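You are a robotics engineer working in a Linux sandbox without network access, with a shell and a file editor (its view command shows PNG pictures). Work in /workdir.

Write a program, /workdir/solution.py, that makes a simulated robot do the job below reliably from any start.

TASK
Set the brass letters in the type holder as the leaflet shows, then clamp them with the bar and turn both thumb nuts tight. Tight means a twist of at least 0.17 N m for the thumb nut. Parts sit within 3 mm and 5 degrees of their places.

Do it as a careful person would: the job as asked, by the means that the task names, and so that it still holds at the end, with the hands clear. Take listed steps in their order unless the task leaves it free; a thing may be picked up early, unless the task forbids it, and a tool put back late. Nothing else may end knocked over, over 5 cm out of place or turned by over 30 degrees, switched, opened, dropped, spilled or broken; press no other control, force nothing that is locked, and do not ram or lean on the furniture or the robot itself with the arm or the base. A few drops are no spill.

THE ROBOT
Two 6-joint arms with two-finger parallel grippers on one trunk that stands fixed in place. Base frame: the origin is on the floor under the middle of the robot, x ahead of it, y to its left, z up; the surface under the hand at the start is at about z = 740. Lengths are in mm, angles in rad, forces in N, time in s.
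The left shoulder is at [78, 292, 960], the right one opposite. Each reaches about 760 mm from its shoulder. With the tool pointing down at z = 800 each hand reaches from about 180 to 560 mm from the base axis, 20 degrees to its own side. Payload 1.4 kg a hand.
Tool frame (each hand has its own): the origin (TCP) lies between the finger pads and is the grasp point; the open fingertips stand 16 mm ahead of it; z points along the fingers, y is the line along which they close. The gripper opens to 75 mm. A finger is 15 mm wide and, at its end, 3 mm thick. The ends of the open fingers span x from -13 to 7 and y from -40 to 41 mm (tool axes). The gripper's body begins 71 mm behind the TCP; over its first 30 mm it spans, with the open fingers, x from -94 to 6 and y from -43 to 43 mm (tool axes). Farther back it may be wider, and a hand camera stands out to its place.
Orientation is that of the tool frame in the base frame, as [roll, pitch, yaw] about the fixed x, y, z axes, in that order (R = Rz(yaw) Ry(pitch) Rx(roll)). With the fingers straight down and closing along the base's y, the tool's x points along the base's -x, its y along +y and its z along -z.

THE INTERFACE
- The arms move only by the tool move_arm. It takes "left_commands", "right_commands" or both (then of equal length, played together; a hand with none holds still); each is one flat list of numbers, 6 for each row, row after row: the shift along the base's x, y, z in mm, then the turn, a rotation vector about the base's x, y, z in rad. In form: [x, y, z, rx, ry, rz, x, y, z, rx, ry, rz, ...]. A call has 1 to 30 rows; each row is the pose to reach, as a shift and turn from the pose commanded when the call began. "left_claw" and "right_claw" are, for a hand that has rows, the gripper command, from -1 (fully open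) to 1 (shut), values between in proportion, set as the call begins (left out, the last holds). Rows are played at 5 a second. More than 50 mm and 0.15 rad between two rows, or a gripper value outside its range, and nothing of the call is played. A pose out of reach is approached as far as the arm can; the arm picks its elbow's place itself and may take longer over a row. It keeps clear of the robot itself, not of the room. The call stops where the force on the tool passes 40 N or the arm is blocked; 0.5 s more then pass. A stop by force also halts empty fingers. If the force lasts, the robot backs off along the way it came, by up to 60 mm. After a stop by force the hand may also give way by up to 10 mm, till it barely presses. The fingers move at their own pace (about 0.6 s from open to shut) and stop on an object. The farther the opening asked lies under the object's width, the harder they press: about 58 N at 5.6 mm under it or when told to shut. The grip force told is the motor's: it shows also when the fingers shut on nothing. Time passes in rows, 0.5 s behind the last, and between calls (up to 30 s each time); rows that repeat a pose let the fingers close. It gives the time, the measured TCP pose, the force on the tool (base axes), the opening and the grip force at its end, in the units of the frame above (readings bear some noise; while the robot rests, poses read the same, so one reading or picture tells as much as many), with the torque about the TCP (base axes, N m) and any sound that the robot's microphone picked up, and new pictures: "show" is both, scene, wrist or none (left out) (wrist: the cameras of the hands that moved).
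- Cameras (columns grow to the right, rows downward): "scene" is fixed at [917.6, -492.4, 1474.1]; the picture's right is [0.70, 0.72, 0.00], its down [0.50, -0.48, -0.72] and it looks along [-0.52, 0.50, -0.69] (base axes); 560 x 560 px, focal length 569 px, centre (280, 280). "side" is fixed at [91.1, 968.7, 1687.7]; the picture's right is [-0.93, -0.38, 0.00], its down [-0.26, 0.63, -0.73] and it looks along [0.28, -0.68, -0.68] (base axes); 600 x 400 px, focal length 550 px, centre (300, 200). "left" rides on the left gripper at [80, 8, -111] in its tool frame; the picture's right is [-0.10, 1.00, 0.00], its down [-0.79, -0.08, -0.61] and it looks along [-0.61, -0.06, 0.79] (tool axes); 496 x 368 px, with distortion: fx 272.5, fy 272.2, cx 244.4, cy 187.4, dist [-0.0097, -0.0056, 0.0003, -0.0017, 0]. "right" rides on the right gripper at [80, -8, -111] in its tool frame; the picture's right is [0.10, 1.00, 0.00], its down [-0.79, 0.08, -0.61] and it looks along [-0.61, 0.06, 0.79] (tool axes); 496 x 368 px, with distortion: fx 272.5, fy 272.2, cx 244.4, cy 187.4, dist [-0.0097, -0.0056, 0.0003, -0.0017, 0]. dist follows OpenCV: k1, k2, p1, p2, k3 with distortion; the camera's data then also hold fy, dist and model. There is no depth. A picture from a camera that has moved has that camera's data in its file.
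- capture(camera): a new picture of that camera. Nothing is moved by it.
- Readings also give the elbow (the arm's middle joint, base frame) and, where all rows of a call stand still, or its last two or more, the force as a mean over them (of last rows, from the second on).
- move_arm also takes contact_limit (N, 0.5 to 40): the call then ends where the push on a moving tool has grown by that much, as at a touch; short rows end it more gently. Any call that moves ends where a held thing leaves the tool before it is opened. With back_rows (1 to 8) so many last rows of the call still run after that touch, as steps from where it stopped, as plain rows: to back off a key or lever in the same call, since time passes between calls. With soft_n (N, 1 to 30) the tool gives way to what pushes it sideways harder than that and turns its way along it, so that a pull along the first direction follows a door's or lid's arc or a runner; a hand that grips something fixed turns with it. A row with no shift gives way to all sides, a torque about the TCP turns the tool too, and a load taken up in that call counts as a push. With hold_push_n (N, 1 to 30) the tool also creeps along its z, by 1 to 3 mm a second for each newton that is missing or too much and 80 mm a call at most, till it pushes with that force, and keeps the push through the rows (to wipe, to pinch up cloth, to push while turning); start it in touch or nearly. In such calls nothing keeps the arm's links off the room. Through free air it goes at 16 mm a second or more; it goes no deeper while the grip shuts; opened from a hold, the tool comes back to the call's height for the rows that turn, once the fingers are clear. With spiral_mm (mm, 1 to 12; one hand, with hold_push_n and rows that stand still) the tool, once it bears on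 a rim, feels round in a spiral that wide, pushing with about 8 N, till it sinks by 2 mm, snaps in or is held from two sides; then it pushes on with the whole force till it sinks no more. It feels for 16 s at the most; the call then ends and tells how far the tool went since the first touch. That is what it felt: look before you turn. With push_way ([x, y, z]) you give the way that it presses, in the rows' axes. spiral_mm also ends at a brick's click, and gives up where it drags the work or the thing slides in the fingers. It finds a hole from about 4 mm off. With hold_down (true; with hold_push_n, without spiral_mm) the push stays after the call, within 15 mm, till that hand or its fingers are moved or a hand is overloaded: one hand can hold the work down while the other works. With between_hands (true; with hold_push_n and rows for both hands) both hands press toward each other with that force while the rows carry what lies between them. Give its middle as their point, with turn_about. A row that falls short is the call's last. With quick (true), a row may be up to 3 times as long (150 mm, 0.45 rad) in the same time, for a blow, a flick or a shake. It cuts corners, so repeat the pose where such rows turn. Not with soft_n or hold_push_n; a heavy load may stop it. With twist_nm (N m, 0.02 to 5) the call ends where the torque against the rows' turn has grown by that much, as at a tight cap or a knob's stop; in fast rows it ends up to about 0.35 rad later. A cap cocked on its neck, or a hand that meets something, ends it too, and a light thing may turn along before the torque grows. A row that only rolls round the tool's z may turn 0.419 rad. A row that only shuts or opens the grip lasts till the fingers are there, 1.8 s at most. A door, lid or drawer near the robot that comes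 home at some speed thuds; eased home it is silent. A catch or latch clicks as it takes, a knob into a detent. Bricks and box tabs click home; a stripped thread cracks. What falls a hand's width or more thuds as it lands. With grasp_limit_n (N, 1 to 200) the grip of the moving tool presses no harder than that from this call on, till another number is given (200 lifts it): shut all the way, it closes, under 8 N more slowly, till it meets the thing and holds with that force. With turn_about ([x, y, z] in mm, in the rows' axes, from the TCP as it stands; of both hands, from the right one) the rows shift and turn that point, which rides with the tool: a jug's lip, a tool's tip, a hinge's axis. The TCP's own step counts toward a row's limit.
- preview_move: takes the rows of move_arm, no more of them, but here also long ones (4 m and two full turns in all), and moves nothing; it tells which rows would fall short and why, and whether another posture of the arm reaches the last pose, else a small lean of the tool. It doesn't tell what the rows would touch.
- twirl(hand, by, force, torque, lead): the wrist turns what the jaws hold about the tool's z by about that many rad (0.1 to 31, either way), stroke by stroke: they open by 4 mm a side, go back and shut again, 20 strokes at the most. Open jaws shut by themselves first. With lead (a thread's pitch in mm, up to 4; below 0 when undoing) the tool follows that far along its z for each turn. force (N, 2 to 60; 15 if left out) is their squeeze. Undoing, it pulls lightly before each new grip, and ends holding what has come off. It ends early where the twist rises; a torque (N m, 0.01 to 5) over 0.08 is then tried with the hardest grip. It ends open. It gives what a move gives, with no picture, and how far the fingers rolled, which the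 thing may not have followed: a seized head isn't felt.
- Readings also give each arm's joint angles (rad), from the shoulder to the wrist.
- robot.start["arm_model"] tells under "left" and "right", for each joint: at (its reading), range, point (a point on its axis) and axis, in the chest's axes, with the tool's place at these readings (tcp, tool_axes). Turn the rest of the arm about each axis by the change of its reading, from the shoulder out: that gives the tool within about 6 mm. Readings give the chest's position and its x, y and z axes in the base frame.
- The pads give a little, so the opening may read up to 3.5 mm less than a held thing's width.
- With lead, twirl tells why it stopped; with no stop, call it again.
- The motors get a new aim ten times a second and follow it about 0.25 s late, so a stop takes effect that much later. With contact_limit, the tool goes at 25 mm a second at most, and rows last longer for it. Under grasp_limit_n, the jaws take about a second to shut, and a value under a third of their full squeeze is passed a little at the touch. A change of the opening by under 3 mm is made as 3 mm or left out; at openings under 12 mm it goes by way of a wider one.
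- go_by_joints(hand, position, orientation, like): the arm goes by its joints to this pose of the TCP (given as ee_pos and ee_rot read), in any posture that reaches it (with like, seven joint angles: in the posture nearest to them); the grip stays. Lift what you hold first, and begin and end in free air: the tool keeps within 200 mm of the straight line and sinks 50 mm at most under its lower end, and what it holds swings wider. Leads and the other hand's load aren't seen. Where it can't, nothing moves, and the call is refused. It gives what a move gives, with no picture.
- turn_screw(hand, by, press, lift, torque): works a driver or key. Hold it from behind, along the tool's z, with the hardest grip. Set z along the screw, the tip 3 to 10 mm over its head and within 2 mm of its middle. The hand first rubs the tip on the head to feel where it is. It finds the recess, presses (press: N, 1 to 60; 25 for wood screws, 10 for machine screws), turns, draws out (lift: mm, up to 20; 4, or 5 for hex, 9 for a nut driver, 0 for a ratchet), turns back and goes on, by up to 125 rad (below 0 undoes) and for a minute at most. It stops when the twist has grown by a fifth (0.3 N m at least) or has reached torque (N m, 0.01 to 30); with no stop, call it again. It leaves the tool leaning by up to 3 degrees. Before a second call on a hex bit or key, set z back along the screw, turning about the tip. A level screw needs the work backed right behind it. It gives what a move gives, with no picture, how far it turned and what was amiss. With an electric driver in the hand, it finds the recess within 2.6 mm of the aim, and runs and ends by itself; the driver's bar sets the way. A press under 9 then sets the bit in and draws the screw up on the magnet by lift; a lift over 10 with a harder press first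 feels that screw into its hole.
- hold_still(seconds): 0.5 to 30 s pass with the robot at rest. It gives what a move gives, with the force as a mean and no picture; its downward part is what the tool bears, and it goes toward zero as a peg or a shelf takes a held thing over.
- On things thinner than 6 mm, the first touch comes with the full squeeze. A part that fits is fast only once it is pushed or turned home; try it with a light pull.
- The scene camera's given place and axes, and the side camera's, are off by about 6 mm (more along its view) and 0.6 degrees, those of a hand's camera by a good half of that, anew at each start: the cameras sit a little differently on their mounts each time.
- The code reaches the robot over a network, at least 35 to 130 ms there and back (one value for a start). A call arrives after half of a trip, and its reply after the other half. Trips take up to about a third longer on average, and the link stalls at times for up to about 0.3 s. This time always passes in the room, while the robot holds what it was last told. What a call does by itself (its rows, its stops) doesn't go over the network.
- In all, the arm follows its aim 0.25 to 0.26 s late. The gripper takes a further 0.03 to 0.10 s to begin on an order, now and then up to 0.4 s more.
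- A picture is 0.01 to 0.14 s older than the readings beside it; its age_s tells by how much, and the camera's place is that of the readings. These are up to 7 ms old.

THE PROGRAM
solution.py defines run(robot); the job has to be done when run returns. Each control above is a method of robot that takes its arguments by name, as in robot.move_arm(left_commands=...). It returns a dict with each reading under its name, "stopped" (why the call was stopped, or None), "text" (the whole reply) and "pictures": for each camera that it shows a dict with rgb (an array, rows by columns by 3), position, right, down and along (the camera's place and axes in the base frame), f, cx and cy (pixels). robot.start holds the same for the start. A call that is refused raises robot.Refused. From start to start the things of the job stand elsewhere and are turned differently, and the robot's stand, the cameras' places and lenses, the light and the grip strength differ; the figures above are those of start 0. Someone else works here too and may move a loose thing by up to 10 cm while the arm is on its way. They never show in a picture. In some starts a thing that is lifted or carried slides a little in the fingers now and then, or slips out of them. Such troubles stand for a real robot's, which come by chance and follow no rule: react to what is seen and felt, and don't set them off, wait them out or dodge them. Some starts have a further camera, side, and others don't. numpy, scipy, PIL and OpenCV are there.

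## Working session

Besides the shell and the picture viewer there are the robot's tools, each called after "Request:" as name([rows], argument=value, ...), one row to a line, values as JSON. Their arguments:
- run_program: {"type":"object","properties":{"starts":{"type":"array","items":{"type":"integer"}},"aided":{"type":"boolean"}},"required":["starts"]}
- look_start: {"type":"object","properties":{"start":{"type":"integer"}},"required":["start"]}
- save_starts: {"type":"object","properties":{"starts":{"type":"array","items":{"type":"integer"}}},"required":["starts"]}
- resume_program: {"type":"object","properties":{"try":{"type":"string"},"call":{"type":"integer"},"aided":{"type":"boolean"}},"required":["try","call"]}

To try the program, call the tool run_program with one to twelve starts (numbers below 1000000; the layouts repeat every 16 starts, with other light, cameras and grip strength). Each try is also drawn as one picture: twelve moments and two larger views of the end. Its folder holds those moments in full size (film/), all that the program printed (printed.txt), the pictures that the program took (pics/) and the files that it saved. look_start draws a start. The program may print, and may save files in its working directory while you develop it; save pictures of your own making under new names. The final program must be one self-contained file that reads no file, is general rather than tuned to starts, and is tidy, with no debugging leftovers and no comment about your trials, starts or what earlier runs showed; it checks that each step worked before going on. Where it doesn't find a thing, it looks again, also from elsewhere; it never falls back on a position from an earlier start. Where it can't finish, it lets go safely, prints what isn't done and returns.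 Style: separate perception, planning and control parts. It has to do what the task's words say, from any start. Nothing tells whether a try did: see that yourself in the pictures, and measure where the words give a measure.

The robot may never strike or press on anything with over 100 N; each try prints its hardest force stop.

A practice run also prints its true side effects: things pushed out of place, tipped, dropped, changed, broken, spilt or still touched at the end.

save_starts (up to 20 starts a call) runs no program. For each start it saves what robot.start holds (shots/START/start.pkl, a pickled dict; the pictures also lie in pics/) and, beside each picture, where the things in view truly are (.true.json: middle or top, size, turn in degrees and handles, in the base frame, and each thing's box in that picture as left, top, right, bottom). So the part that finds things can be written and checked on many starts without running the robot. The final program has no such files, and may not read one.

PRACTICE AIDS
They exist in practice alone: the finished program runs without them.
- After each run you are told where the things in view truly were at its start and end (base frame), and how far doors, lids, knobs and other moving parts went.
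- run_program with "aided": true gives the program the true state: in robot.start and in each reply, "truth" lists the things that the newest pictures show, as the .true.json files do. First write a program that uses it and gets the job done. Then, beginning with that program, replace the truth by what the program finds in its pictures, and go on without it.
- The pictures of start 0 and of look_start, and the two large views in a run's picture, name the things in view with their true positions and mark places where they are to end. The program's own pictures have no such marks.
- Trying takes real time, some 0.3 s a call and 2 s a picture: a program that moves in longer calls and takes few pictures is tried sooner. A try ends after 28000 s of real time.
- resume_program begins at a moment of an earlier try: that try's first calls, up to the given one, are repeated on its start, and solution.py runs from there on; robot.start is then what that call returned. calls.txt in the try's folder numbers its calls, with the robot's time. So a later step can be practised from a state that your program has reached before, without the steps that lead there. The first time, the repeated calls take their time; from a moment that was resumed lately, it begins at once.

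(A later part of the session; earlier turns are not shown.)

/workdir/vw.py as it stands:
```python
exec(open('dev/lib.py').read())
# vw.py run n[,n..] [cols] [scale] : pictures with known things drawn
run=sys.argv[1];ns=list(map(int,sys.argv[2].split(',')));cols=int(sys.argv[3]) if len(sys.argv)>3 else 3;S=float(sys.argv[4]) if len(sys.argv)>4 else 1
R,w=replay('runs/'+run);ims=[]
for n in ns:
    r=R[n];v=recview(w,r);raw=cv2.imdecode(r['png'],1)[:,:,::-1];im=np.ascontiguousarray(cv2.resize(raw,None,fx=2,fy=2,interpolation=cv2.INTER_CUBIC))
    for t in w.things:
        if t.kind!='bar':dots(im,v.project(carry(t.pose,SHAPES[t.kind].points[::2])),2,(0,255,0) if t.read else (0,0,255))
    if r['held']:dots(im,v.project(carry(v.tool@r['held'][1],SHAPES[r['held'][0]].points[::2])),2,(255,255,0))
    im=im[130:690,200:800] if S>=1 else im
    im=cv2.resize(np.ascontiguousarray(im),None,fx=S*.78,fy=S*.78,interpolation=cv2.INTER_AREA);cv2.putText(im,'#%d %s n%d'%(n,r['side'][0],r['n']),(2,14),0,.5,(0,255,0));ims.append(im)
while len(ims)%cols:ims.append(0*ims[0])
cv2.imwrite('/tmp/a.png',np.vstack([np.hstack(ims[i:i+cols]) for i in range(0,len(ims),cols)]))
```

```bash
cd /workdir && cat src/60_grasp.py
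```

```text
# ======================================================================================
# Planning: grasps, and putting a part down on the way to take it anew
# ======================================================================================

LIFT = 46.0  # parts are approached and left straight upward, by this much
TIPPED = 15 * DEG  # a block let go at this tilt falls flat
SLOT_TILT = 10  # degrees: a block enters its slot with one edge of its foot first
MARGINS = ((2.5, 12.0), (0.0, 8.0))  # clearance, and opening beyond the part's width: as a rule, and at a pinch


def pad_points(step, low):
    """Points on the inner face of a finger."""
    points = grid(np.arange(6, -25, -step), [0], np.arange(15, low, -step))
    return points[points[:, 0] > np.interp(points[:, 2], *FLARE)]


def pinches(height, rise, pitches):
    """Tool poses that take a flat thing at the origin from above, the fingers ending at a rise; and their costs."""
    tools = pointing_down(0 * Z, 0.0, np.multiply(pitches, DEG))
    pad = carry(tools, pad_points(1.0, 0))
    lowest = pad[..., 2].min(1) - 1
    bearing = pad[..., 2] - lowest[:, None] < height - rise
    middle = (pad[..., 0] * bearing).sum(1) / bearing.sum(1)
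    return shifted(tools, np.c_[-middle, 0 * middle, rise - lowest]), (35 / bearing.sum(1)) ** 2


NUT_PINCHES = pinches(NUT_HEIGHT, 2.7, range(-90, 91, 10))
BAR_PINCHES = pinches(BAR_HEIGHT, 1.2, range(-55, 56, 5))


@lru_cache(maxsize=None)
def grasps_of(kind):
    """Ways to hold a part: tool poses in its frame, the widths between the pads, and their costs."""
    if kind not in WIDTHS:
        (ways, effort), yaws = (BAR_PINCHES, (-90, 90)) if kind == "bar" else (NUT_PINCHES, range(0, 360, 15))
        tools = (spin(Z, np.multiply(yaws, DEG))[:, None] @ ways).reshape(-1, 4, 4)
        return tools, np.full(len(tools), 2 * SHAPES[kind].corners[:, 0].max()), np.tile(effort, len(yaws))
    frames = [(pose(19 * Z, np.pi / 2 * Z), BODY_DEPTH), (pose(18 * Z), WIDTHS[kind]),
              (pose(TYPE_HEIGHT / 2 * Z, np.pi / 2 * X), TYPE_HEIGHT)]
    flip, pitch, aside, deeper = grid((0, np.pi), range(-180, 180, 10), (-5, 0, 5), (-4, 0)).T
    ways = pointing_down(0 * Z, flip, pitch * DEG) @ pose(np.c_[aside, 0 * aside, deeper - TIP])
    tools = np.concatenate([frame @ ways for frame, _ in frames])
    widths = np.repeat([width for _, width in frames], len(ways))
    pad = carry(tools, pad_points(2.0, -12))
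    area = 4 * np.any([((pad > low) & (pad < high)).all(-1) for low, high in SHAPES[kind].boxes], 0).sum(1)
    on_foot = ((pad[..., 2] < FOOT_HEIGHT + 3) & (abs(pad[..., 1]) < WIDTHS[kind] / 2 + 3)).any(1)
    keep = (area > 60) & ~(on_foot & (abs(tools[:, 0, 1]) > 0.5))
    return tools[keep], widths[keep], (45 / area[keep]) ** 2 + 0.15 * abs(tools[keep, 2, 1])


def strain(calibration, side, tools):
    """How awkward tool poses are for an arm; infinite where it cannot take them."""
    q = calibration.joints(side, tools)
    slack = calibration.chains[side].slack(q)
    stretch = np.nan_to_num(q[..., 2]) - 0.24
    cost = 0.4 * np.exp(-np.maximum(slack, 0) / 0.12) + 0.6 * np.exp(-np.maximum(stretch - 0.2, 0) / 0.2)
    return np.where((slack > 0.07) & (stretch > 0.24), cost, np.inf)


def standoff(tools):
    """Where a hand comes from and goes back to: straight up, but along its fingers close to the robot's plate."""
    back = tools[..., :3, 2] / tools[..., 2:3, 2]
    return shifted(tools, LIFT * np.where(tools[..., :1, 3] < 220, back, Z))


def grasp_costs(world, thing, places, least, play, ways=None, rise=1.0):
    """The cost of each grasp with each arm, for a part at each of these poses and up to this share of the standoff."""
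    grasps, widths = (ways or grasps_of(thing.kind))[:2]
    space, walls = world.space([thing]), Space(robot_solids(world.chains))
    tools = np.asarray(places)[:, None] @ grasps
    costs = np.full((len(tools), len(SIDES), len(grasps)), np.inf)
    at, which = np.nonzero(tools[..., 2, 2] < -np.cos(57 * DEG))
    tools = np.array([tools[at, which], (1 - rise) * tools[at, which] + rise * standoff(tools[at, which])])
    strains = np.array([strain(world.calibration, side, tools).max(0) for side in SIDES]).T
    for width in set(widths):
        some = (widths[which] == width) & np.isfinite(strains).any(1)
        if some.any():
            low, high = tools[:, some]
            room = np.minimum(space.room(low, width + play), walls.room(high, width + play))
            cost = 0.5 * np.exp(-np.maximum(room, 0) / 3) + 0.25 * np.arccos(np.minimum(-low[:, 2, 2], 1)) ** 2
            costs[at[some], :, which[some]] = strains[some] + np.where(room > least, cost, np.inf)[:, None]
    return costs


def free_spots(world, thing):
    """Points on the table or a tray with room round them, near each arm and between both."""
    spots = grid(np.arange(255, 480, 20), np.arange(-420, 421, 20), [TABLE])
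    spots = spots[carry(inv(world.bench), spots)[:, 0] > -195]
    room = np.full(len(spots), 90.0)
    for index, half in enumerate((HOLDER_HALF, TRAY_HALF, TRAY_HALF)):
        depth = depth_in(spots, box(world.calibration.fixture(index), (*np.negative(half), -200), (*half, 200)))
        room = np.minimum(room, abs(depth) + 20 if index else depth)
        spots[depth < 0, 2] = FELT
    for solid in world.space([thing]).solids:
        if TABLE + 12 < corners(solid)[:, 2].max() < CRUISE:
            room = np.minimum(room, depth_in(spots + 8 * Z, solid))
    chosen = []
    for anchor in ((300, 0), (340, 0), (350, 200), (350, -200)):
        apart = np.min([norm(spots - spot) for spot in chosen + [0 * Z]], 0)
        merit = np.where((room > 45) & (apart > 50), room - 0.3 * norm(spots[:, :2] - anchor), -np.inf)
        if np.isfinite(merit.max()):
            chosen.append(spots[np.argmax(merit)])
    return chosen


def releases(thing):
    """The tilts at which a part can be let go on its way; one that is turned over may fall the last bit."""
    rest = int(np.argmax(RESTS[:, 2, :3] @ thing.pose[2, :3]))
    if thing.kind == "nut" and not thing.upright:
        return spin(unit(np.cross(thing.pose[2, :3], Z)), np.array([0, 40, 140, 180]) * DEG)
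    if rest == 0:
        return RESTS[:1]
    if rest == 5:
        return pose(turn=[(np.pi / 2 + TIPPED) * X, (LEAN + TIPPED) * Y, np.pi * X, TIPPED * X, TIPPED * Y, 0 * X])
    return np.array([RESTS[rest], spin(unit(gap(RESTS[rest], RESTS[0])[3:]), TIPPED), RESTS[0]])


def stopovers(world, thing, rests):
    """Poses of a part with these tilts on the free spots."""
    turns = (spin(Z, np.arange(0, 360, 20 if thing.kind in WIDTHS else 30) * DEG)[:, None] @ rests).reshape(-1, 4, 4)
    return np.reshape([resting(thing.kind, turns, spot, spot[2]) for spot in free_spots(world, thing)], (-1, 4, 4))


@dataclass
class Move:
    """One pick and place, and the cost of the whole way of which it is the first step."""

    thing: Thing
    side: str
    grasp: np.ndarray
    width: float
    play: float
    target: np.ndarray
    last: bool
    cost: float


def plan_move(world, thing, goals, goal_costs):
    """The first move of the cheapest way to bring a part to one of its goal poses; None if there is none."""
    grasps, widths, effort = grasps_of(thing.kind)
    for penalty, (least, play) in enumerate(MARGINS):
        taking = grasp_costs(world, thing, [thing.pose], least, play)[0] + 1 + effort + penalty
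        for side, grasp in thing.barred:
            taking[SIDES.index(side), norm(gap(grasps, grasp)[:, 3:]) < 5 * DEG] = np.inf
        places, ending = goals, goal_costs
        if np.isfinite(taking.min()) and (taking + ending).min() > 2.6 + penalty and thing.kind != "bar":
            stops = stopovers(world, thing, releases(thing))
            costs = grasp_costs(world, thing, stops, least + 1, play)
            places = np.concatenate([goals, stops])
            for _ in range(3):
                onward = (costs + 1 + effort + ending.min(0)).min((1, 2))
                ending = np.concatenate([goal_costs, costs + onward[:, None, None]])
        total = taking + ending
        place, arm, k = np.unravel_index(np.argmin(total), total.shape)
        if np.isfinite(total.min()):
            return Move(thing, SIDES[arm], grasps[k], widths[k], play, places[place], place < len(goals), total.min())
    return None


def plan_aside(world, side, thing, hold, width):
    """For each free spot a pose in which a held part can be let go there, the best first; at a pinch a little higher."""
    hanging = pointing_down(0 * Z) @ shifted(hold, -hold[:3, 3])
    tilts = np.array([*(RESTS if thing.kind in WIDTHS else releases(thing)), hanging])
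    stops = np.concatenate([shifted(stopovers(world, thing, tilts), drop * Z) for drop in (0, 3, 7)])
    costs = grasp_costs(world, thing, stops, 0.5, 8.0, (inv(hold)[None], np.array([width])))[:, SIDES.index(side), 0]
    costs += 1 - stops[:, 2, 2] + norm(stops[:, :3, 3] - thing.middle) / 1000 + np.repeat([0, 1, 2], len(stops) // 3)
    chosen = []
    for k in np.argsort(costs):
        if np.isfinite(costs[k]) and all(norm((stops[k] - other)[:2, 3]) > 35 for other in chosen):
            chosen.append(stops[k])
    return chosen


def plan_away(world, thing):
    """The next move toward standing a part upright on a free spot, where it is easy to see and to take."""
    goals = stopovers(world, thing, RESTS[:1] if thing.kind in WIDTHS else releases(thing))
    return plan_move(world, thing, goals, grasp_costs(world, thing, goals, 2.0, 9.0))


def plan_search(world, centre):
    """Points from above which the whole table is seen, the nearest to a centre first."""
    spots = carry(world.bench, grid(np.arange(-170, 200, 120), np.arange(-480, 481, 160), [20]))
    spots = spots[world.on_table(spots) & (spots[:, 0] > 200)]
    return [centre * (1, 1, 0) + (TABLE + 20) * Z, *spots[np.argsort(norm(spots - centre))]]


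def slot_places(word, side, half):
    """The letters of a word, each with its pose in the holder when its row is closed up."""
    ends = np.cumsum([WIDTHS[letter] for letter in word]) - half
    x = side * (SLOT_INNER + SLOT_OUTER) / 2
    return [(letter, pose((x, end - WIDTHS[letter] / 2, FLOOR))) for letter, end in zip(word, ends)]


def in_slot(world, goal, x, y, z, tilt=0.0, away=0.0):
    """A block's pose near its goal: shifted, its top leaning toward the robot and away from its neighbour."""
    axes = world.holder[:3, :3]
    return nudge(goal, np.r_[axes @ (x, y, z), axes @ (-away * DEG, -tilt * DEG, 0)])


def letter_costs(world, thing, goals, least):
    """The cost of each grasp for setting a block, held by its front and back with the fingers off its neighbours."""
    costs = np.maximum(grasp_costs(world, thing, goals, least, 0.0, rise=0.3),
                       grasp_costs(world, thing, in_slot(world, goals, 0, 3, RAIL - FLOOR, SLOT_TILT), least - 0.7, 0.0))
    return np.where(abs(grasps_of(thing.kind)[0][:, 0, 1]) < 0.5, np.inf, costs)


def plan_letter(world, thing, place):
    """The next move toward setting a block in its slot; at a pinch a finger may graze its neighbour."""
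    if thing.leans:  # its tilt is known too poorly for the slot
        move = plan_away(world, thing)
        return move and replace(move, last=False, cost=move.cost + 2)
    goals = world.holder @ place @ spin(Z, np.array([0, np.pi][:1 + (thing.kind in REVERSIBLE)]))
    moves = (plan_move(world, thing, goals, letter_costs(world, thing, goals, least)) for least in (1.2, -0.5))
    return next(filter(None, moves), None)


# ======================================================================================
# Planning: the bar and the nuts
# ======================================================================================

BAR_DROP = 2.5  # the fingers do not fit between the rows, so the bar is let go this far over the studs


def plan_bar(world, bar):
    """The move that brings the bar, held at its middle, over the studs."""
    goals = world.holder @ pose((STUD_TOP + BAR_DROP) * Z) @ spin(Z, np.array([0, np.pi]))
    return plan_move(world, bar, goals, grasp_costs(world, bar, goals, 0.5, 8.0))


def plan_bar_end(world, bar, end):
    """A move that takes the bar beyond the rows, by the hole over one stud, and brings it down."""
    ways, widths, effort = grasps_of("bar")
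    hole, goal = STUDS[end], world.holder @ pose(BAR_SEAT * Z)
    spots = np.outer([0.86, 0.9, 0.95, 1.0], hole) + 0.8 * Z
    grasps = (pose(spots)[:, None] @ ways).reshape(-1, 4, 4)
    effort = (effort + norm(spots - hole)[:, None] / 200).ravel()
    costs = grasp_costs(world, bar, [bar.pose, goal], 0.3, 8.0, (grasps, np.resize(widths, len(grasps)))).max(0) + effort
    for side, grasp in bar.barred:
        costs[SIDES.index(side), norm(gap(grasps, grasp)[:, 3:]) < 3 * DEG] += 1
    arm, k = np.unravel_index(np.argmin(costs), costs.shape)
    return Move(bar, SIDES[arm], grasps[k], widths[0], 8.0, goal, True, costs[arm, k]) if np.isfinite(costs.min()) else None


class Groping:
    """Keeps count of where a hole has been felt for, as shifts from where the stud's tip is thought to be."""

    SPOTS = grid(np.arange(-6, 6.1, 0.5), np.arange(-6, 6.1, 0.5), [0])
    SINK = 2.3  # a touch that ends this far under the highest one has found the hole

    def __init__(self):
        self.touches = []  # where each began and ended
        self.strays = []  # by how much each landing missed its aim

    @property
    def top(self):
        return max(end[2] for _, end in self.touches)

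    def _covered(self, start, ends):
        """How surely the hole would have sunk on at each spot, in going from a start to each of some ends."""
        spots, ways = self.SPOTS - start * (1, 1, 0), (ends - start)[..., None, :] * (1, 1, 0)
        share = np.clip((spots * ways).sum(-1) / (norm(ways) ** 2 + 1e-6), 0, 1)
        return 0.85 * np.exp(-norm(spots - share[..., None] * ways) ** 2)

    def _chances(self):
        near = lambda point: np.exp(-norm(self.SPOTS - point * (1, 1, 0)) / 1.3)
        return near(0 * Z) * np.prod([near(end) if end[2] < self.top - self.SINK else 1 - self._covered(start, end)
                                      for start, end in self.touches], 0)

    def landing(self):
        """Where to aim next from above. The first landing is beside the hole, and tells the height of the tip."""
        if not self.strays:
            return 4.0 * X
        return self.SPOTS[np.argmax(self._chances())] - np.sum(self.strays, 0) / (len(self.strays) + 0.3) + self.top * Z

    def sweep(self, start):
        """Where to slide next."""
        gain = self._covered(start, self.SPOTS) @ self._chances() / (norm(self.SPOTS - start * (1, 1, 0)) + 8)
        return self.SPOTS[np.argmax(gain)] + self.top * Z

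    def sank(self, start, end):
        """Take note of a touch that went from a start to an end. Tells whether the hole has sunk on."""
        self.touches.append((start, end))
        return end[2] < self.top - self.SINK


@dataclass
class Stroke:
    """A clockwise turn of a nut on its stud: the hold, the yaw at which it begins, and its angle."""

    side: str
    stud: np.ndarray
    pinch: np.ndarray
    yaw: float
    angle: float
    cost: float

    @property
    def steps(self):
        return np.linspace(0, self.angle, int(self.angle / 0.135) + 2)[1:]

    def tool(self, height, turned=0.0):
        """The tool's pose with the nut's underside at this height over the holder's base."""
        return shifted(self.stud, np.multiply.outer(height, Z)) @ spin(Z, self.yaw - np.asarray(turned)) @ self.pinch


def plan_strokes(world, end, without):
    """For each arm, and each way to pinch a nut, the longest stroke on a stud."""
    stud, step = world.holder @ pose(STUDS[end]), 10 * DEG
    ways, effort = NUT_PINCHES
    heights = pose(np.outer([CLAMPED + 1, STUD_TOP], Z))
    tools = stud @ heights[:, None, None] @ spin(Z, -step * np.arange(36)) @ ways[:, None]
    upright = ways[:, 2, 2] < -np.cos(45 * DEG)
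    free = np.zeros(tools.shape[1:3], bool)
    free[upright] = world.space(without).room(tools[:, upright], 2 * NUT_RADIUS + 10).min(0) > 1.5
    strokes = []
    for side in SIDES:
        costs = np.where(free, strain(world.calibration, side, tools).max(0), np.inf)
        starts = strain(world.calibration, side, standoff(tools[1]))
        worst = np.maximum.accumulate([np.roll(costs, -k, 1) for k in range(19)])[3:]
        worst = np.maximum(worst, starts) + 9 / np.arange(3, 19)[:, None, None]
        best = [np.unravel_index(np.argmin(worst[:, way]), worst[:, way].shape) for way in range(len(ways))]
        strokes.append([Stroke(side, stud, ways[way], -step * first, step * (steps + 3),
                               worst[steps, way, first] + effort[way] + 1 + ways[way, 2, 2])
                        for way, (steps, first) in enumerate(best)])
    return strokes


def plan_nut(world, nut, end):
    """The next move toward having a nut in the fingers at the start of a stroke, and that stroke."""
    strokes, grasps = plan_strokes(world, end, [nut]), grasps_of("nut")[0]
    costs = np.array([np.resize([stroke.cost for stroke in row], len(grasps)) for row in strokes])
    move = plan_move(world, nut, strokes[0][0].stud[None], (costs - min(costs.min(), 9))[None])
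    if not move:
        return None, None
    row = strokes[SIDES.index(move.side)]
    return move, row[np.argmin(norm(gap(grasps, move.grasp))) % len(row)]
```

```bash
cd /workdir && python vw.py 047_start62 45,46,47,48,50,51 3
```

```text
(no output)
```

View /tmp/a.png

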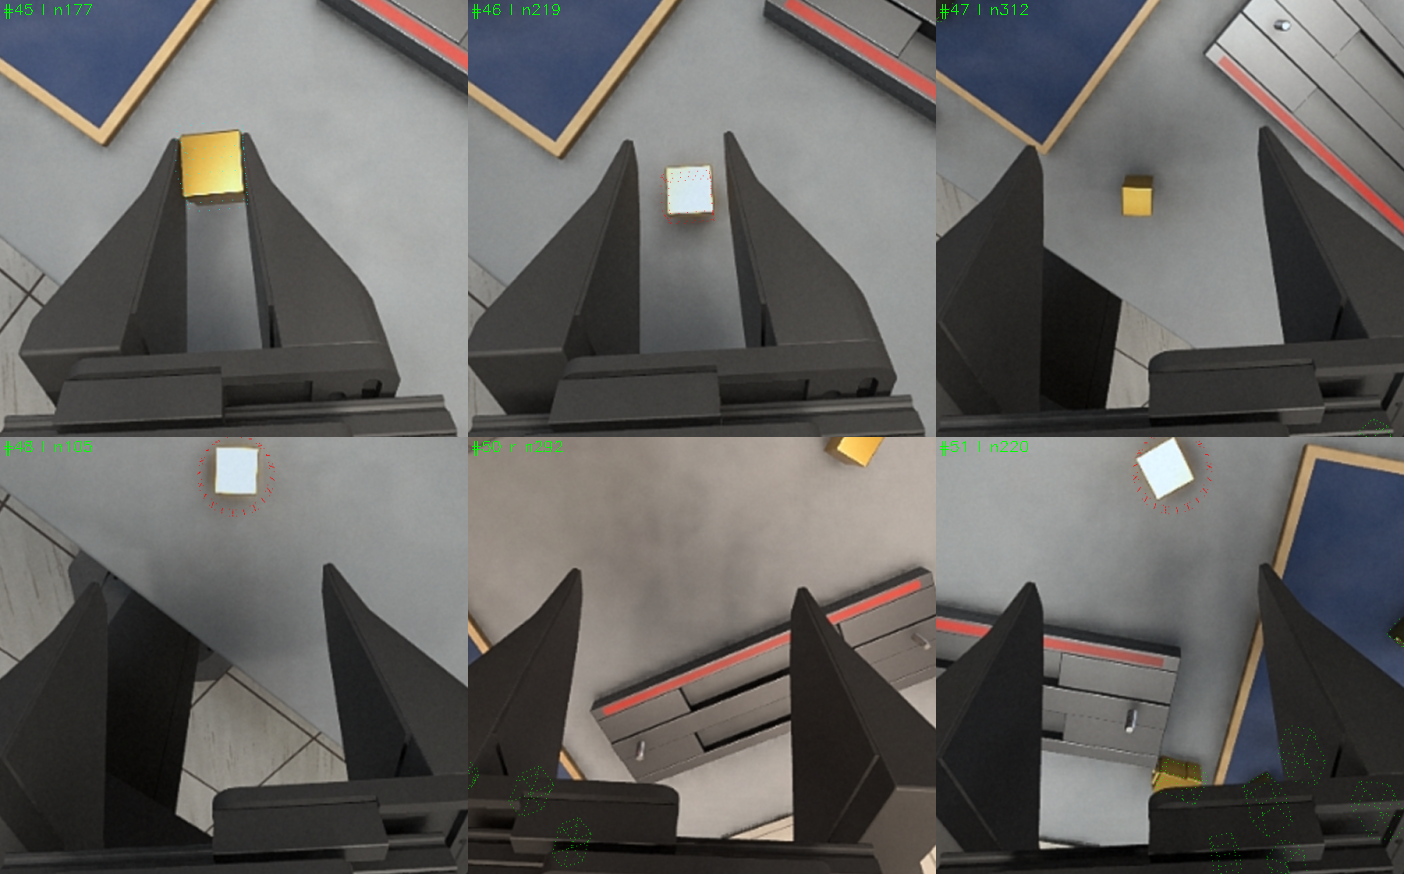

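```bash
cd /workdir && sed -n 1,110p src/30_view.py; cat src/35_fit.py | sed -n 1,175p
```

```text
# ======================================================================================
# Perception: pictures, edges, and where the hands and the fixtures truly are
# ======================================================================================


def camera_pose(picture):
    axes = np.array([picture["right"], picture["down"], picture["along"]]).T
    return pose(picture["position"], Rotation.from_matrix(axes).as_rotvec())


def colour_cast(rgb):
    """The tint of the grey things in a picture; lamps tend to be warm."""
    some, cast = rgb[::4, ::4].reshape(-1, 3) + 1, np.array([1.1, 1.0, 0.92])
    some = some[(some.min(1) > 50) & (some.max(1) < 250)]
    for spread in (1.4, 1.2):
        grey = some[(some / cast).max(1) < spread * (some / cast).min(1)]
        cast = np.median(grey / grey.mean(1, keepdims=True), 0) if len(grey) > 200 else cast
    return cast


def is_blue(rgb):
    return rgb[..., 2] > 1.05 * rgb[..., 0] + 7


def is_red(rgb):
    return rgb[..., 0] - rgb[..., 1] > 2 * abs(rgb[..., 1] - rgb[..., 2]) + 0.08 * rgb[..., 0] + 12


def brassiness(rgb):
    """About 1 on brass, 0 on grey, felt and wood."""
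    red, green, blue = np.moveaxis(rgb, -1, 0)
    yellow = (green - blue - 0.85 * np.maximum(red - green, 0)) / (np.minimum(green, 170) + 22)
    return np.clip((yellow - 0.045) / 0.1, 0, 1) * (red > 0.9 * green)


class View:
    """One picture of a hand's camera. `camera` and `tool` are set by the calibration."""

    def __init__(self, picture, side, opening):
        self.side, self.opening = side, opening
        self.focal = np.array([picture["f"], picture.get("fy", picture["f"])])
        self.centre = np.array([picture["cx"], picture["cy"]]) - 0.5
        self.dist = picture.get("dist", np.zeros(5))
        rgb = cv2.GaussianBlur(np.asarray(picture["rgb"], np.float32), (0, 0), 0.6)
        self.rgb = (rgb / colour_cast(rgb)).astype(np.float32)
        burnt = rgb[..., 0] > 246
        self.rgb[burnt, 0] = self.rgb[burnt, :2].max(-1)
        self.shine = self.rgb[..., 0] + self.rgb[..., 1] - 0.6 * self.rgb[..., 2]
        self.size = np.array(rgb.shape[1::-1])
        glare = self.glare = np.minimum(rgb[..., 0], rgb[..., 1]) > 246
        self.rgb[glare, 2] = np.minimum(self.rgb[glare, 2], 0.8 * self.rgb[glare, 1])
        self.rgb[glare, 0] = self.rgb[glare, 1]
        self.brass = brassiness(self.rgb)
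        self.camera = self.tool = np.eye(4)
        self.hidden = np.zeros(rgb.shape[:2], np.uint8)
        self.support, self.holder_there, self.held = 0, None, None  # edge points that fit; None: it does not tell

    @property
    def eye(self):
        return self.camera[:3, 3]

    def _distort(self, flat):
        x, y = flat[..., 0], flat[..., 1]
        k1, k2, p1, p2 = self.dist[:4]
        r = x * x + y * y
        radial = 1 + k1 * r + k2 * r * r
        return np.stack([x * radial + 2 * p1 * x * y + p2 * (r + 2 * x * x),
                         y * radial + 2 * p2 * x * y + p1 * (r + 2 * y * y)], -1)

    def project(self, points):
        local = (points - self.eye) @ self.camera[:3, :3]
        flat = np.clip(local[..., :2] / np.maximum(local[..., 2:], 1e-3), -2, 2)
        return self._distort(flat) * self.focal + self.centre

    def slope(self, points):
        """How the pixels of points move with the points."""
        local = (points - self.eye) @ self.camera[:3, :3]
        depth = np.maximum(local[..., 2:], 1.0)
        axes = self.camera[:3, :3].T
        return (axes[:2] - (local[..., :2] / depth)[..., None] * axes[2]) * (self.focal / depth)[..., None]

    def on_level(self, pixels, z):
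        """Where the rays through pixels meet a level plane."""
        seen = flat = (np.asarray(pixels, float) - self.centre) / self.focal
        for _ in range(2):
            flat = flat + seen - self._distort(flat)
        rays = np.concatenate([flat, np.ones_like(flat[..., :1])], -1) @ self.camera[:3, :3].T
        return self.eye + rays * ((z - self.eye[2]) / np.minimum(rays[..., 2], -1e-3))[..., None]

    def sample(self, image, pixels):
        where = pixels.reshape(-1, 2).astype(np.float32)
        count = len(where)
        where = np.resize(where, (count // 512 + 1, 512, 2))
        values = cv2.remap(image, where, None, cv2.INTER_LINEAR, borderMode=cv2.BORDER_REPLICATE)
        return values.reshape(-1, *image.shape[2:])[:count].reshape(pixels.shape[:-1] + image.shape[2:])

    def shows(self, pixels, hidden=None):
        """Whether pixels lie in the picture and are not hidden."""
        inside = ((pixels > 2) & (pixels < self.size - 3)).all(-1)
        spot = np.clip(np.round(pixels).astype(int), 0, self.size - 1)
        return inside & ((self.hidden if hidden is None else hidden)[spot[..., 1], spot[..., 0]] == 0)

    def paint(self, solids, grow=0):
        """The pixels covered by convex solids, each given by its corners."""
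        mask = np.zeros_like(self.hidden)
        for corners in solids:
            if ((corners - self.eye) @ self.camera[:3, 2]).min() > 5:
                cv2.fillConvexPoly(mask, cv2.convexHull((self.project(corners) * 8).astype(np.int32)), 1, shift=3)
        return cv2.dilate(mask, np.ones((2 * grow + 1,) * 2, np.uint8)) if grow else mask

# ======================================================================================
# Perception: reading and fitting single parts
# ======================================================================================


def pieces_of(kind, place):
    return [carry(place, piece) for piece in SHAPES[kind].pieces]


@lru_cache(maxsize=4000)
def draw_face(kind, slant, blur):
    """The top and the walls of a face's relief as seen aslant, and the grid on which they are given."""
    slant, top = np.array(slant), ink(kind)
    level, relief = (NUT_HEIGHT, 0.0) if kind == "nut" else (TYPE_HEIGHT, TYPE_HEIGHT - BODY_HEIGHT)
    walls = np.max([np.roll(top, np.round(slant * relief * k / 3 / GRAIN).astype(int), (0, 1)) for k in range(4)], 0)
    span = np.arange(-12, 13) * GRAIN / blur
    offsets = grid(span, span)
    kernel = np.exp(-0.5 * ((offsets @ inv(np.eye(2) + np.outer(slant, slant))) * offsets).sum(1))
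    drawn = cv2.filter2D(np.dstack([top, walls - top]), -1, (kernel / kernel.sum()).reshape(len(span), -1))
    half = (7.5, 7.5) if kind == "nut" else (BODY_DEPTH / 2 - 1.4, WIDTHS[kind] / 2 - 1.4)
    xs, ys = (3 * (np.arange(-int(h / CELL), int(h / CELL) + 1) + round(s * relief / CELL)) for h, s in zip(half, slant))
    drawn = drawn[np.ix_((xs + SHEET).clip(0, 2 * SHEET), (ys + SHEET).clip(0, 2 * SHEET))]
    return drawn[..., 0], drawn[..., 1], grid(xs * GRAIN, ys * GRAIN, [level]).astype(np.float32)


def face_sight(view, place):
    """How a view sees the face of a part: the cosine, the slant, and the blur in mm."""
    sight = carry(inv(place), view.eye) - 25 * Z
    slant = np.round(10 * sight[:2] / max(sight[2], 0.25 * norm(sight))) / 10
    return unit(sight)[2], tuple(slant), round(0.95 * norm(sight) / view.focal[0], 1)


def in_shadow(view, kind, place):
    """Whether a block's face is too dark to be read."""
    points = draw_face(kind, *face_sight(view, place)[1:])[2]
    return np.percentile(view.sample(view.shine, view.project(carry(place, points))), 90) < 160


def evidence(kind, likeness):
    """How strongly a likeness speaks for a kind; a narrow glyph explains less than a wide one."""
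    return -np.log(1.03 - max(likeness, 0) ** 2) * WIDTHS.get(kind, 18.0) ** 0.5


def read_face(view, place, reach, kinds, turns, hidden=None):
    """Search the plane of a face for glyphs. Gives for each kind its likeness and pose, the best first."""
    span = np.arange(-int((reach + 14) / CELL), int((reach + 14) / CELL) + 1) * CELL
    plane = grid(span, span, [NUT_HEIGHT if "nut" in kinds else TYPE_HEIGHT])
    best = {kind: (kind, -1.0, place) for kind in kinds}
    for frame in place @ spin(Z, np.asarray(turns, float)):
        pixels = view.project(carry(frame, plane))
        patch = view.sample(view.shine, pixels).reshape(len(span), -1)
        unseen = cv2.blur((~view.shows(pixels, hidden)).reshape(patch.shape).astype(np.float32), (19, 19)) > 0.15
        for kind in kinds:
            top, walls, points = draw_face(kind, *face_sight(view, frame)[1:])
            score = cv2.matchTemplate(patch, top + 0.5 * walls, cv2.TM_CCOEFF_NORMED)
            i, j = np.array(top.shape) // 2
            xs, ys = span[i:-i] - points[:, 0].mean(), span[j:-j] - points[:, 1].mean()
            score[unseen[i:-i, j:-j] | (np.hypot(xs[:, None], ys) > reach)] = -1
            row, column = np.unravel_index(np.argmax(score), score.shape)
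            if score[row, column] > best[kind][1]:
                best[kind] = kind, float(score[row, column]), frame @ pose((xs[row], ys[column], 0))
    return sorted(best.values(), key=lambda entry: -evidence(*entry[:2]))


def face_equations(view, kind, place, hidden):
    """The likeness of a face, and points on it with their misfits, slopes and weights; None if it is not seen."""
    cosine, slant, blur = face_sight(view, place)
    if cosine < 0.25:
        return None
    top, walls, local = draw_face(kind, slant, blur)
    blur /= cosine ** 0.5
    inset = np.c_[local[:, :2] - local[0, :2], local[-1, :2] - local[:, :2]]
    rim = np.exp(-0.5 * ((inset + 0.5) / (blur + 0.2)) ** 2)  # stray light from the face's four edges
    points = carry(place, local)
    pixels = view.project(points)
    seen = view.shows(pixels, hidden)
    if seen.mean() < 0.65:
        return None
    top, walls, local, rim, points, pixels = (a[seen] for a in (top.ravel(), walls.ravel(), local, rim, points, pixels))
    values = view.sample(view.shine, pixels).astype(float)
    gains = np.linalg.lstsq(np.c_[top, walls, top ** 0, rim], values, rcond=1e-3)[0]
    shade = top + walls * np.clip(gains[1] / max(gains[0], 1), 0, 0.9)
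    lit = np.c_[shade, top ** 0, shade[:, None] * local[:, :2]]
    model = lit @ np.linalg.lstsq(lit, values, rcond=1e-3)[0] if kind == "nut" else shade  # a nut's sheen is uneven
    likeness = float(np.corrcoef(model + 1e-4 * shade, values + 1e-4 * shade)[0, 1] * np.sign(gains[0]) ** (kind == "nut"))
    gradient = np.stack([view.sample(view.shine, pixels + d) - view.sample(view.shine, pixels - d)
                         for d in np.eye(2) / 2], -1)
    centre = carry(place, SHAPES[kind].middle)
    rows = np.einsum("ni,nij->nj", (gradient[:, None] @ view.slope(points))[:, 0], lever(points - centre))
    basis = np.linalg.qr(np.c_[lit, rim])[0]
    rest, rows = values - basis @ (basis.T @ values), rows - basis @ (basis.T @ rows)
    noise = rest.std() + 1e-3
    return likeness, rest, rows, trust(rest, 4 * noise) * (0.25 / blur / noise) ** 2


def passage(origins, ways, low, high):
    """Where lines enter and leave a box; they miss it if they would leave before they enter."""
    ends = np.sort((np.array([low, high])[:, None] - origins) / (ways + 1e-9), 0)
    return ends[0].max(-1), ends[1].min(-1)


def silhouette(view, kind, place):
    """The edges along which a part stands out from its background."""
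    shape = SHAPES[kind]
    sight = unit(carry(inv(place), view.eye) - shape.points)
    first, second = (sight * shape.first).sum(1), (sight * shape.second).sum(1)
    keep = first * second < 0
    if kind in WIDTHS:  # a block's face is dark, and brass behind brass shows no edge
        keep &= (shape.points[:, 2] < BODY_HEIGHT - 0.01) | (sight[:, 2] < 0)
    outward = unit(shape.first * abs(second)[:, None] + shape.second * abs(first)[:, None])
    if kind in WIDTHS:
        for low, high in shape.boxes:
            keep &= np.greater(*passage(shape.points + 0.5 * outward, sight, low, high))
    return Outline(shape.points - 0.4 * outward, shape.along, outward, np.full(len(keep), BRASS))[keep].at(place)


@dataclass
class Fit:
    """A part's pose in a view, with how well its face and its outline agree there (NaN: not seen)."""

    kind: str
    pose: np.ndarray
    face: float
    outline: float


FREE = np.diag([6, 6, 6, 0.2, 0.2, 0.2])
LEVEL = np.diag([6, 6, 0, 0, 0, 0.2])


def fit_part(view, kind, place, spread, masks=(None, None), reaches=(4, 3, 2, 2, 2), face=True):
    """Refine a part's pose from its face and its outline.

    The columns of spread are the steps, about the part's middle, by which the pose may be off.
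    The masks hold the pixels that cannot show the face, and those that cannot show the outline.
    """
    middle = pose(SHAPES[kind].middle)
    start, z = place @ middle, np.zeros(spread.shape[1])
    axis = np.r_[0, 0, 0, place[:3, 2]] * (kind == "nut")  # a nut's turn about its own axis does not show
    spread = spread - np.outer(axis, axis @ spread)
    for reach in reaches:
        outline = silhouette(view, kind, place)
        expected = view.shows(view.project(outline.points), masks[1]).sum()
        good, found, normal = view.trace(outline, reach, masks[1])
        misfit, slope = view.misfit(outline.points[good], found[good], normal[good])
        rows = np.einsum("ni,nij->nj", slope, lever(outline.points[good] - carry(place, SHAPES[kind].middle)))
        parts = [(misfit, rows, trust(misfit, max(1.2, reach / 1.5)) / 1.5 ** 2)]
        glyph = face_equations(view, kind, place, masks[0]) if face else None
        residual, rows, weight = map(np.concatenate, zip(*parts, *([glyph[1:]] if glyph else [])))
        rows = rows @ spread
        z = z - np.linalg.solve(rows.T @ (rows * weight[:, None]) + np.eye(len(z)), rows.T @ (weight * residual) + z)
        place = nudge(start, spread @ z) @ inv(middle)
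    share = trust(misfit, 2.0).sum() / expected if expected > 10 else np.nan
    return Fit(kind, place, glyph[0] if glyph else np.nan, share)


def cover(view, kind, place, masks):
    """How much of a part's picture is brass, how much of a band round it, and how much of it shows."""
    body = view.paint(pieces_of(kind, place))
    band = (cv2.dilate(body, np.ones((7, 7), np.uint8)) > body) & (masks[1] == 0)
    inside = (body > 0) & (masks[0] == 0)
    showing = view.shows(view.project(carry(place, SHAPES[kind].points)), masks[0]).mean()
    return view.brass[inside].sum() / max(inside.sum(), 1), view.brass[band].sum() / max(band.sum(), 1), showing


def agreement(view, fit, masks):
    """How well the brass in a view agrees with a fit; a block's face is to be mostly dark."""
    face, glaring = 0 * view.hidden, 0.0
    if fit.kind in WIDTHS and face_sight(view, fit.pose)[0] > 0.15:
        face = view.paint([carry(fit.pose, grid([-9, 9], np.multiply([-0.5, 0.5], WIDTHS[fit.kind]), [BODY_HEIGHT]))])
        shown = face > masks[0]
        glaring = max(view.brass[shown].sum() / (shown.sum() + 30) - 0.65, 0)
    inside, round_it, _ = cover(view, fit.kind, fit.pose, (masks[0] | face, masks[1]))
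    return (np.nan_to_num(fit.outline) + inside - round_it - glaring) / 2
```

```bash
cd /workdir && grep -n "seat I" runs/047_start58/log.txt; awk '/pick I/{f=1} f' runs/047_start58/log.txt | head -100 | cut -c1-130
```

```text
188:  seat I  [t886 c531]
262:  seat I  [t1103 c658]
  pick I(291,329,747 t90) left w18 cost 3.0   [t826 c495]
     look #94 l t839 n40 jump [ 0.3  1.  -0. ]
  put [295.  -56.2 741.7] tilt 15  [t846 c506]
     look #95 l t856 n30 jump [-0.2  0.2 -0.3] held [ 0.1  0.1 -0.3 -0.  -0.1  0. ] fnan o0.42
     look #96 l t864 n28 jump [ 0.3 -0.1  0.3]
  pick I!(298,-56,755) right w18 cost 1.4 last  [t864 c518]
     look #97 r t880 n136 jump [ 0.6 -0.1  0.8]
  seat I  [t886 c531]
     look #98 r t889 n112 jump [ 0.8 -0.  -0.4] held [-0.1  0.2  2.1  0.1  1.3  0. ] f0.99 o0.80
       go      [ 2.6 10.8 16.4] [ -0.3 -10.    0.1] F[ 0.6  0.6 -1. ]
     look #99 r t891 n108 jump [-0.5  0.   0.3] held [-0.6  0.1  1.8 -0.1  0.9  0.1] f0.99 o0.64
       go      [2.4 9.  6.2] [ -0.4 -10.1   0.2] F[ 0.8 -0.4 -1.3]
       go      [-4.8  8.1  2.9] [-0.4 -1.4  0.2] F[-0.1  0.2 -0.2]
       go      [-7.1 -1.6  2.9] [-0.6  1.4 -0.1] F[0.6 3.7 1.5]
       press   [-8.  -1.1  2.8] [-0.7  1.4 -0. ] F[1.3 4.3 1.6]
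       go      [-8.5  1.2 10.8] [-0.6  1.4  0.2] F[ 0.3  0.3 -0.9]
       go      [ 1.8  9.4 15.1] [ -0.1 -10.   -0.1] F[ 0.2  0.9 -0.5]
     look #100 r t906 n115 jump [-0.   0.5  0.3] held [-0.5  0.1  1.3  0.   0.7 -0.1] f0.99 o0.42
       go      [1.2 8.6 5.8] [ -0.1 -10.    0.1] F[-0.6 -0.1 -1.1]
       go      [-5.7  8.4  2. ] [-0.5 -1.3  0.1] F[-0.3 -0.4 -0.4]
       go      [-7.  -0.2  2. ] [-0.3  1.3 -0. ] F[0.3 4.  1.1]
       press   [-8.  -0.1  1.4] [-0.3  1.3  0.2] F[-0.7  2.7 -0.1]
     look #101 r t921 n188 jump [ 0.7  0.1 -0.7]
     stands I False 0.44 [0.1 6.3] -0.7
     look #102 r t923 n181 jump [ 0.7  0.4 -0.3]
     stands I False 0.16 [-0.  -1.6] 1.0
  proofread   [t923 c556]
     look #103 r t926 n164 jump [ 0.6  0.5 -0.7]
     stands O False nan [0. 0.] 0.0
     look #104 r t926 n159 jump [-0.   0.1 -0.1]
     stands O False nan [0. 0.] 0.0
     look #105 r t929 n194 jump [ 0.2  0.5 -1.4]
     stands O True 0.97 [0.7 0.2] -0.0
     stands R True 0.97 [0.5 1.2] -0.5
     stands R True 0.98 [0.7 0.8] -0.5
     stands A True 0.96 [0.8 0.1] -0.4
     stands V True 0.98 [ 0.7 -0.5] -0.6
     stands E True 0.98 [ 0.9 -0.8] -0.2
     stands L False nan [0. 0.] 0.0
     look #106 r t929 n197 jump [-0.  -0.  -0.1]
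     stands L True 0.98 [ 1.  -1.6] -0.5
     stands A True 0.98 [-0.6  0.9] 0.3
     stands T True 0.98 [-0.6  0.3] 0.4
     stands E True 0.96 [-0.4  0.3] 0.2
     stands L True 0.98 [-0.2  0.1] -0.5
  make_room nut(418,-96,768 t90)  [t929 c564]
  pick I(403,-95,764) right w13 cost 3.1 last  [t929 c564]
     look #107 r t939 n141 jump [0.7 0.4 1.8]
     close_in [-2.4 -2.7  2.5] x3 [-1.8 -2.5  1.9]
     shut to 0.0
Trying again: the right hand did not get hold of the I.
  recover   [t952 c575]
     look #108 r t960 n118 jump [-0.1  0.3  0. ]
  make_room nut(418,-96,768 t90)  [t960 c580]
  inspect nut(418,-96,768 t90)  [t960 c580]
     look #109 r t968 n74 jump [0.  0.9 0.8]
  make_room nut(418,-96,768 t90)  [t968 c583]
  inspect nut(418,-96,768 t90)  [t968 c583]
     look #110 r t976 n0 jump [0. 0. 0.]
  make_room nut(418,-96,768 t90)  [t976 c586]
  pick lump?(418,-96,769) right w38 cost 3.0 last  [t976 c586]
     look #111 r t986 n127 jump [0.8 0.  1.1]
     close_in [0.9 5.2 4.2] x3 [0.7 3.5 3.2]
  put [295.   0. 740.] tilt 0  [t999 c598]
     look #112 r t1002 n113 jump [-0.4  0.   0.4] held UNSEEN
     look #113 r t1010 n115 jump [-0.8  0.8  0.1]
  inspect I?(294,-9,746 t90)  [t1010 c609]
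     look #114 r t1017 n138 jump [ 1.2 -0.7  0.3]
  inspect I?(295,-7,746 t90)  [t1017 c612]
     look #115 r t1024 n0 jump [0. 0. 0.]
  inspect I?(295,-9,746 t90)  [t1024 c615]
     look #116 r t1031 n136 jump [ 1.1 -0.8  0.3]
  pick I?(295,-7,746 t90) left w18 cost 2.7   [t1031 c618]
     look #117 l t1050 n106 jump [-0.3  0.3 -0.1]
  put [295.  -56.2 741.7] tilt 15  [t1056 c630]
     look #118 l t1063 n30 jump [-0.2  0.2 -0.4] held UNSEEN
     look #119 l t1071 n26 jump [-0.4  0.2 -0.4]
  inspect I!(300,-57,755)  [t1071 c641]
     look #120 r t1085 n139 jump [ 0.  -0.1  0.8]
  pick I!(299,-61,755) right w18 cost 1.4 last  [t1085 c647]
     look #121 r t1090 n137 jump [ 0.3 -0.1  0.5]
  seat I  [t1103 c658]
     look #122 r t1106 n114 jump [ 0.7 -0.4 -0.3] held [ 0.1  0.3  1.9 -0.   0.7  0.1] f0.99 o0.76
       go      [ 2.4  8.8 14.6] [ -0.3 -10.3   0.1] F[ 0.3  0.2 -0.6]
     look #123 r t1113 n108 jump [-0.6  1.   0.5] held [-0.6  0.1  1.9  0.1  0.8 -0. ] f0.99 o0.70
       go      [3.1 7.8 6.4] [  0.1 -10.2  -0. ] F[ 0.3  1.4 -1.1]
       go      [-4.7  7.1  3. ] [-0.3 -1.5  0.2] F[-0.9 -1.4  0.8]
       go      [-6.8 -0.8  2.9] [-0.4  0.9  0. ] F[0.  4.3 1.4]
       press   [-7.6 -0.3  2.6] [-0.1  1.2  0. ] F[-0.2  3.3  1.6]
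       go      [-6.7  1.6 13.3] [0.3 0.7 0.1] F[ 0.4 -0.1 -1.5]
       go      [ 1.7  9.2 16.9] [  0.2 -10.5  -0.4] F[ 1.   0.  -0.3]
     look #124 r t1131 n111 jump [ 0.1 -0.4 -0.4] held [-0.6  0.1  1.7 -0.   0.8  0.1] f0.99 o0.58
       go      [0.6 7.5 4.9] [ -0. -10.   0.] F[ 0.6  0.7 -0.3]
       go      [-5.9  7.8  1.2] [-0.2 -1.3  0.3] F[-0.9  0.  -0.3]
       go      [-6.7 -0.4  1.1] [-0.   0.9 -0.1] F[-1.3  3.2  0.4]
       press   [-7.4  0.3  0.7] [0.  1.2 0. ] F[-0.9  3.   0.5]
     look #125 r t1146 n181 jump [0.5 0.3 0.1]
     stands I False 0.37 [0.6 6.6] -6.3
     look #126 r t1148 n176 jump [ 0.4  0.2 -0.4]
     stands I False 0.25 [ 0.1 -1.2] 2.0
```

```bash
cd /workdir && python vw.py 047_start58 97,98,99,100,101,102 3
```

```text
(no output)
```

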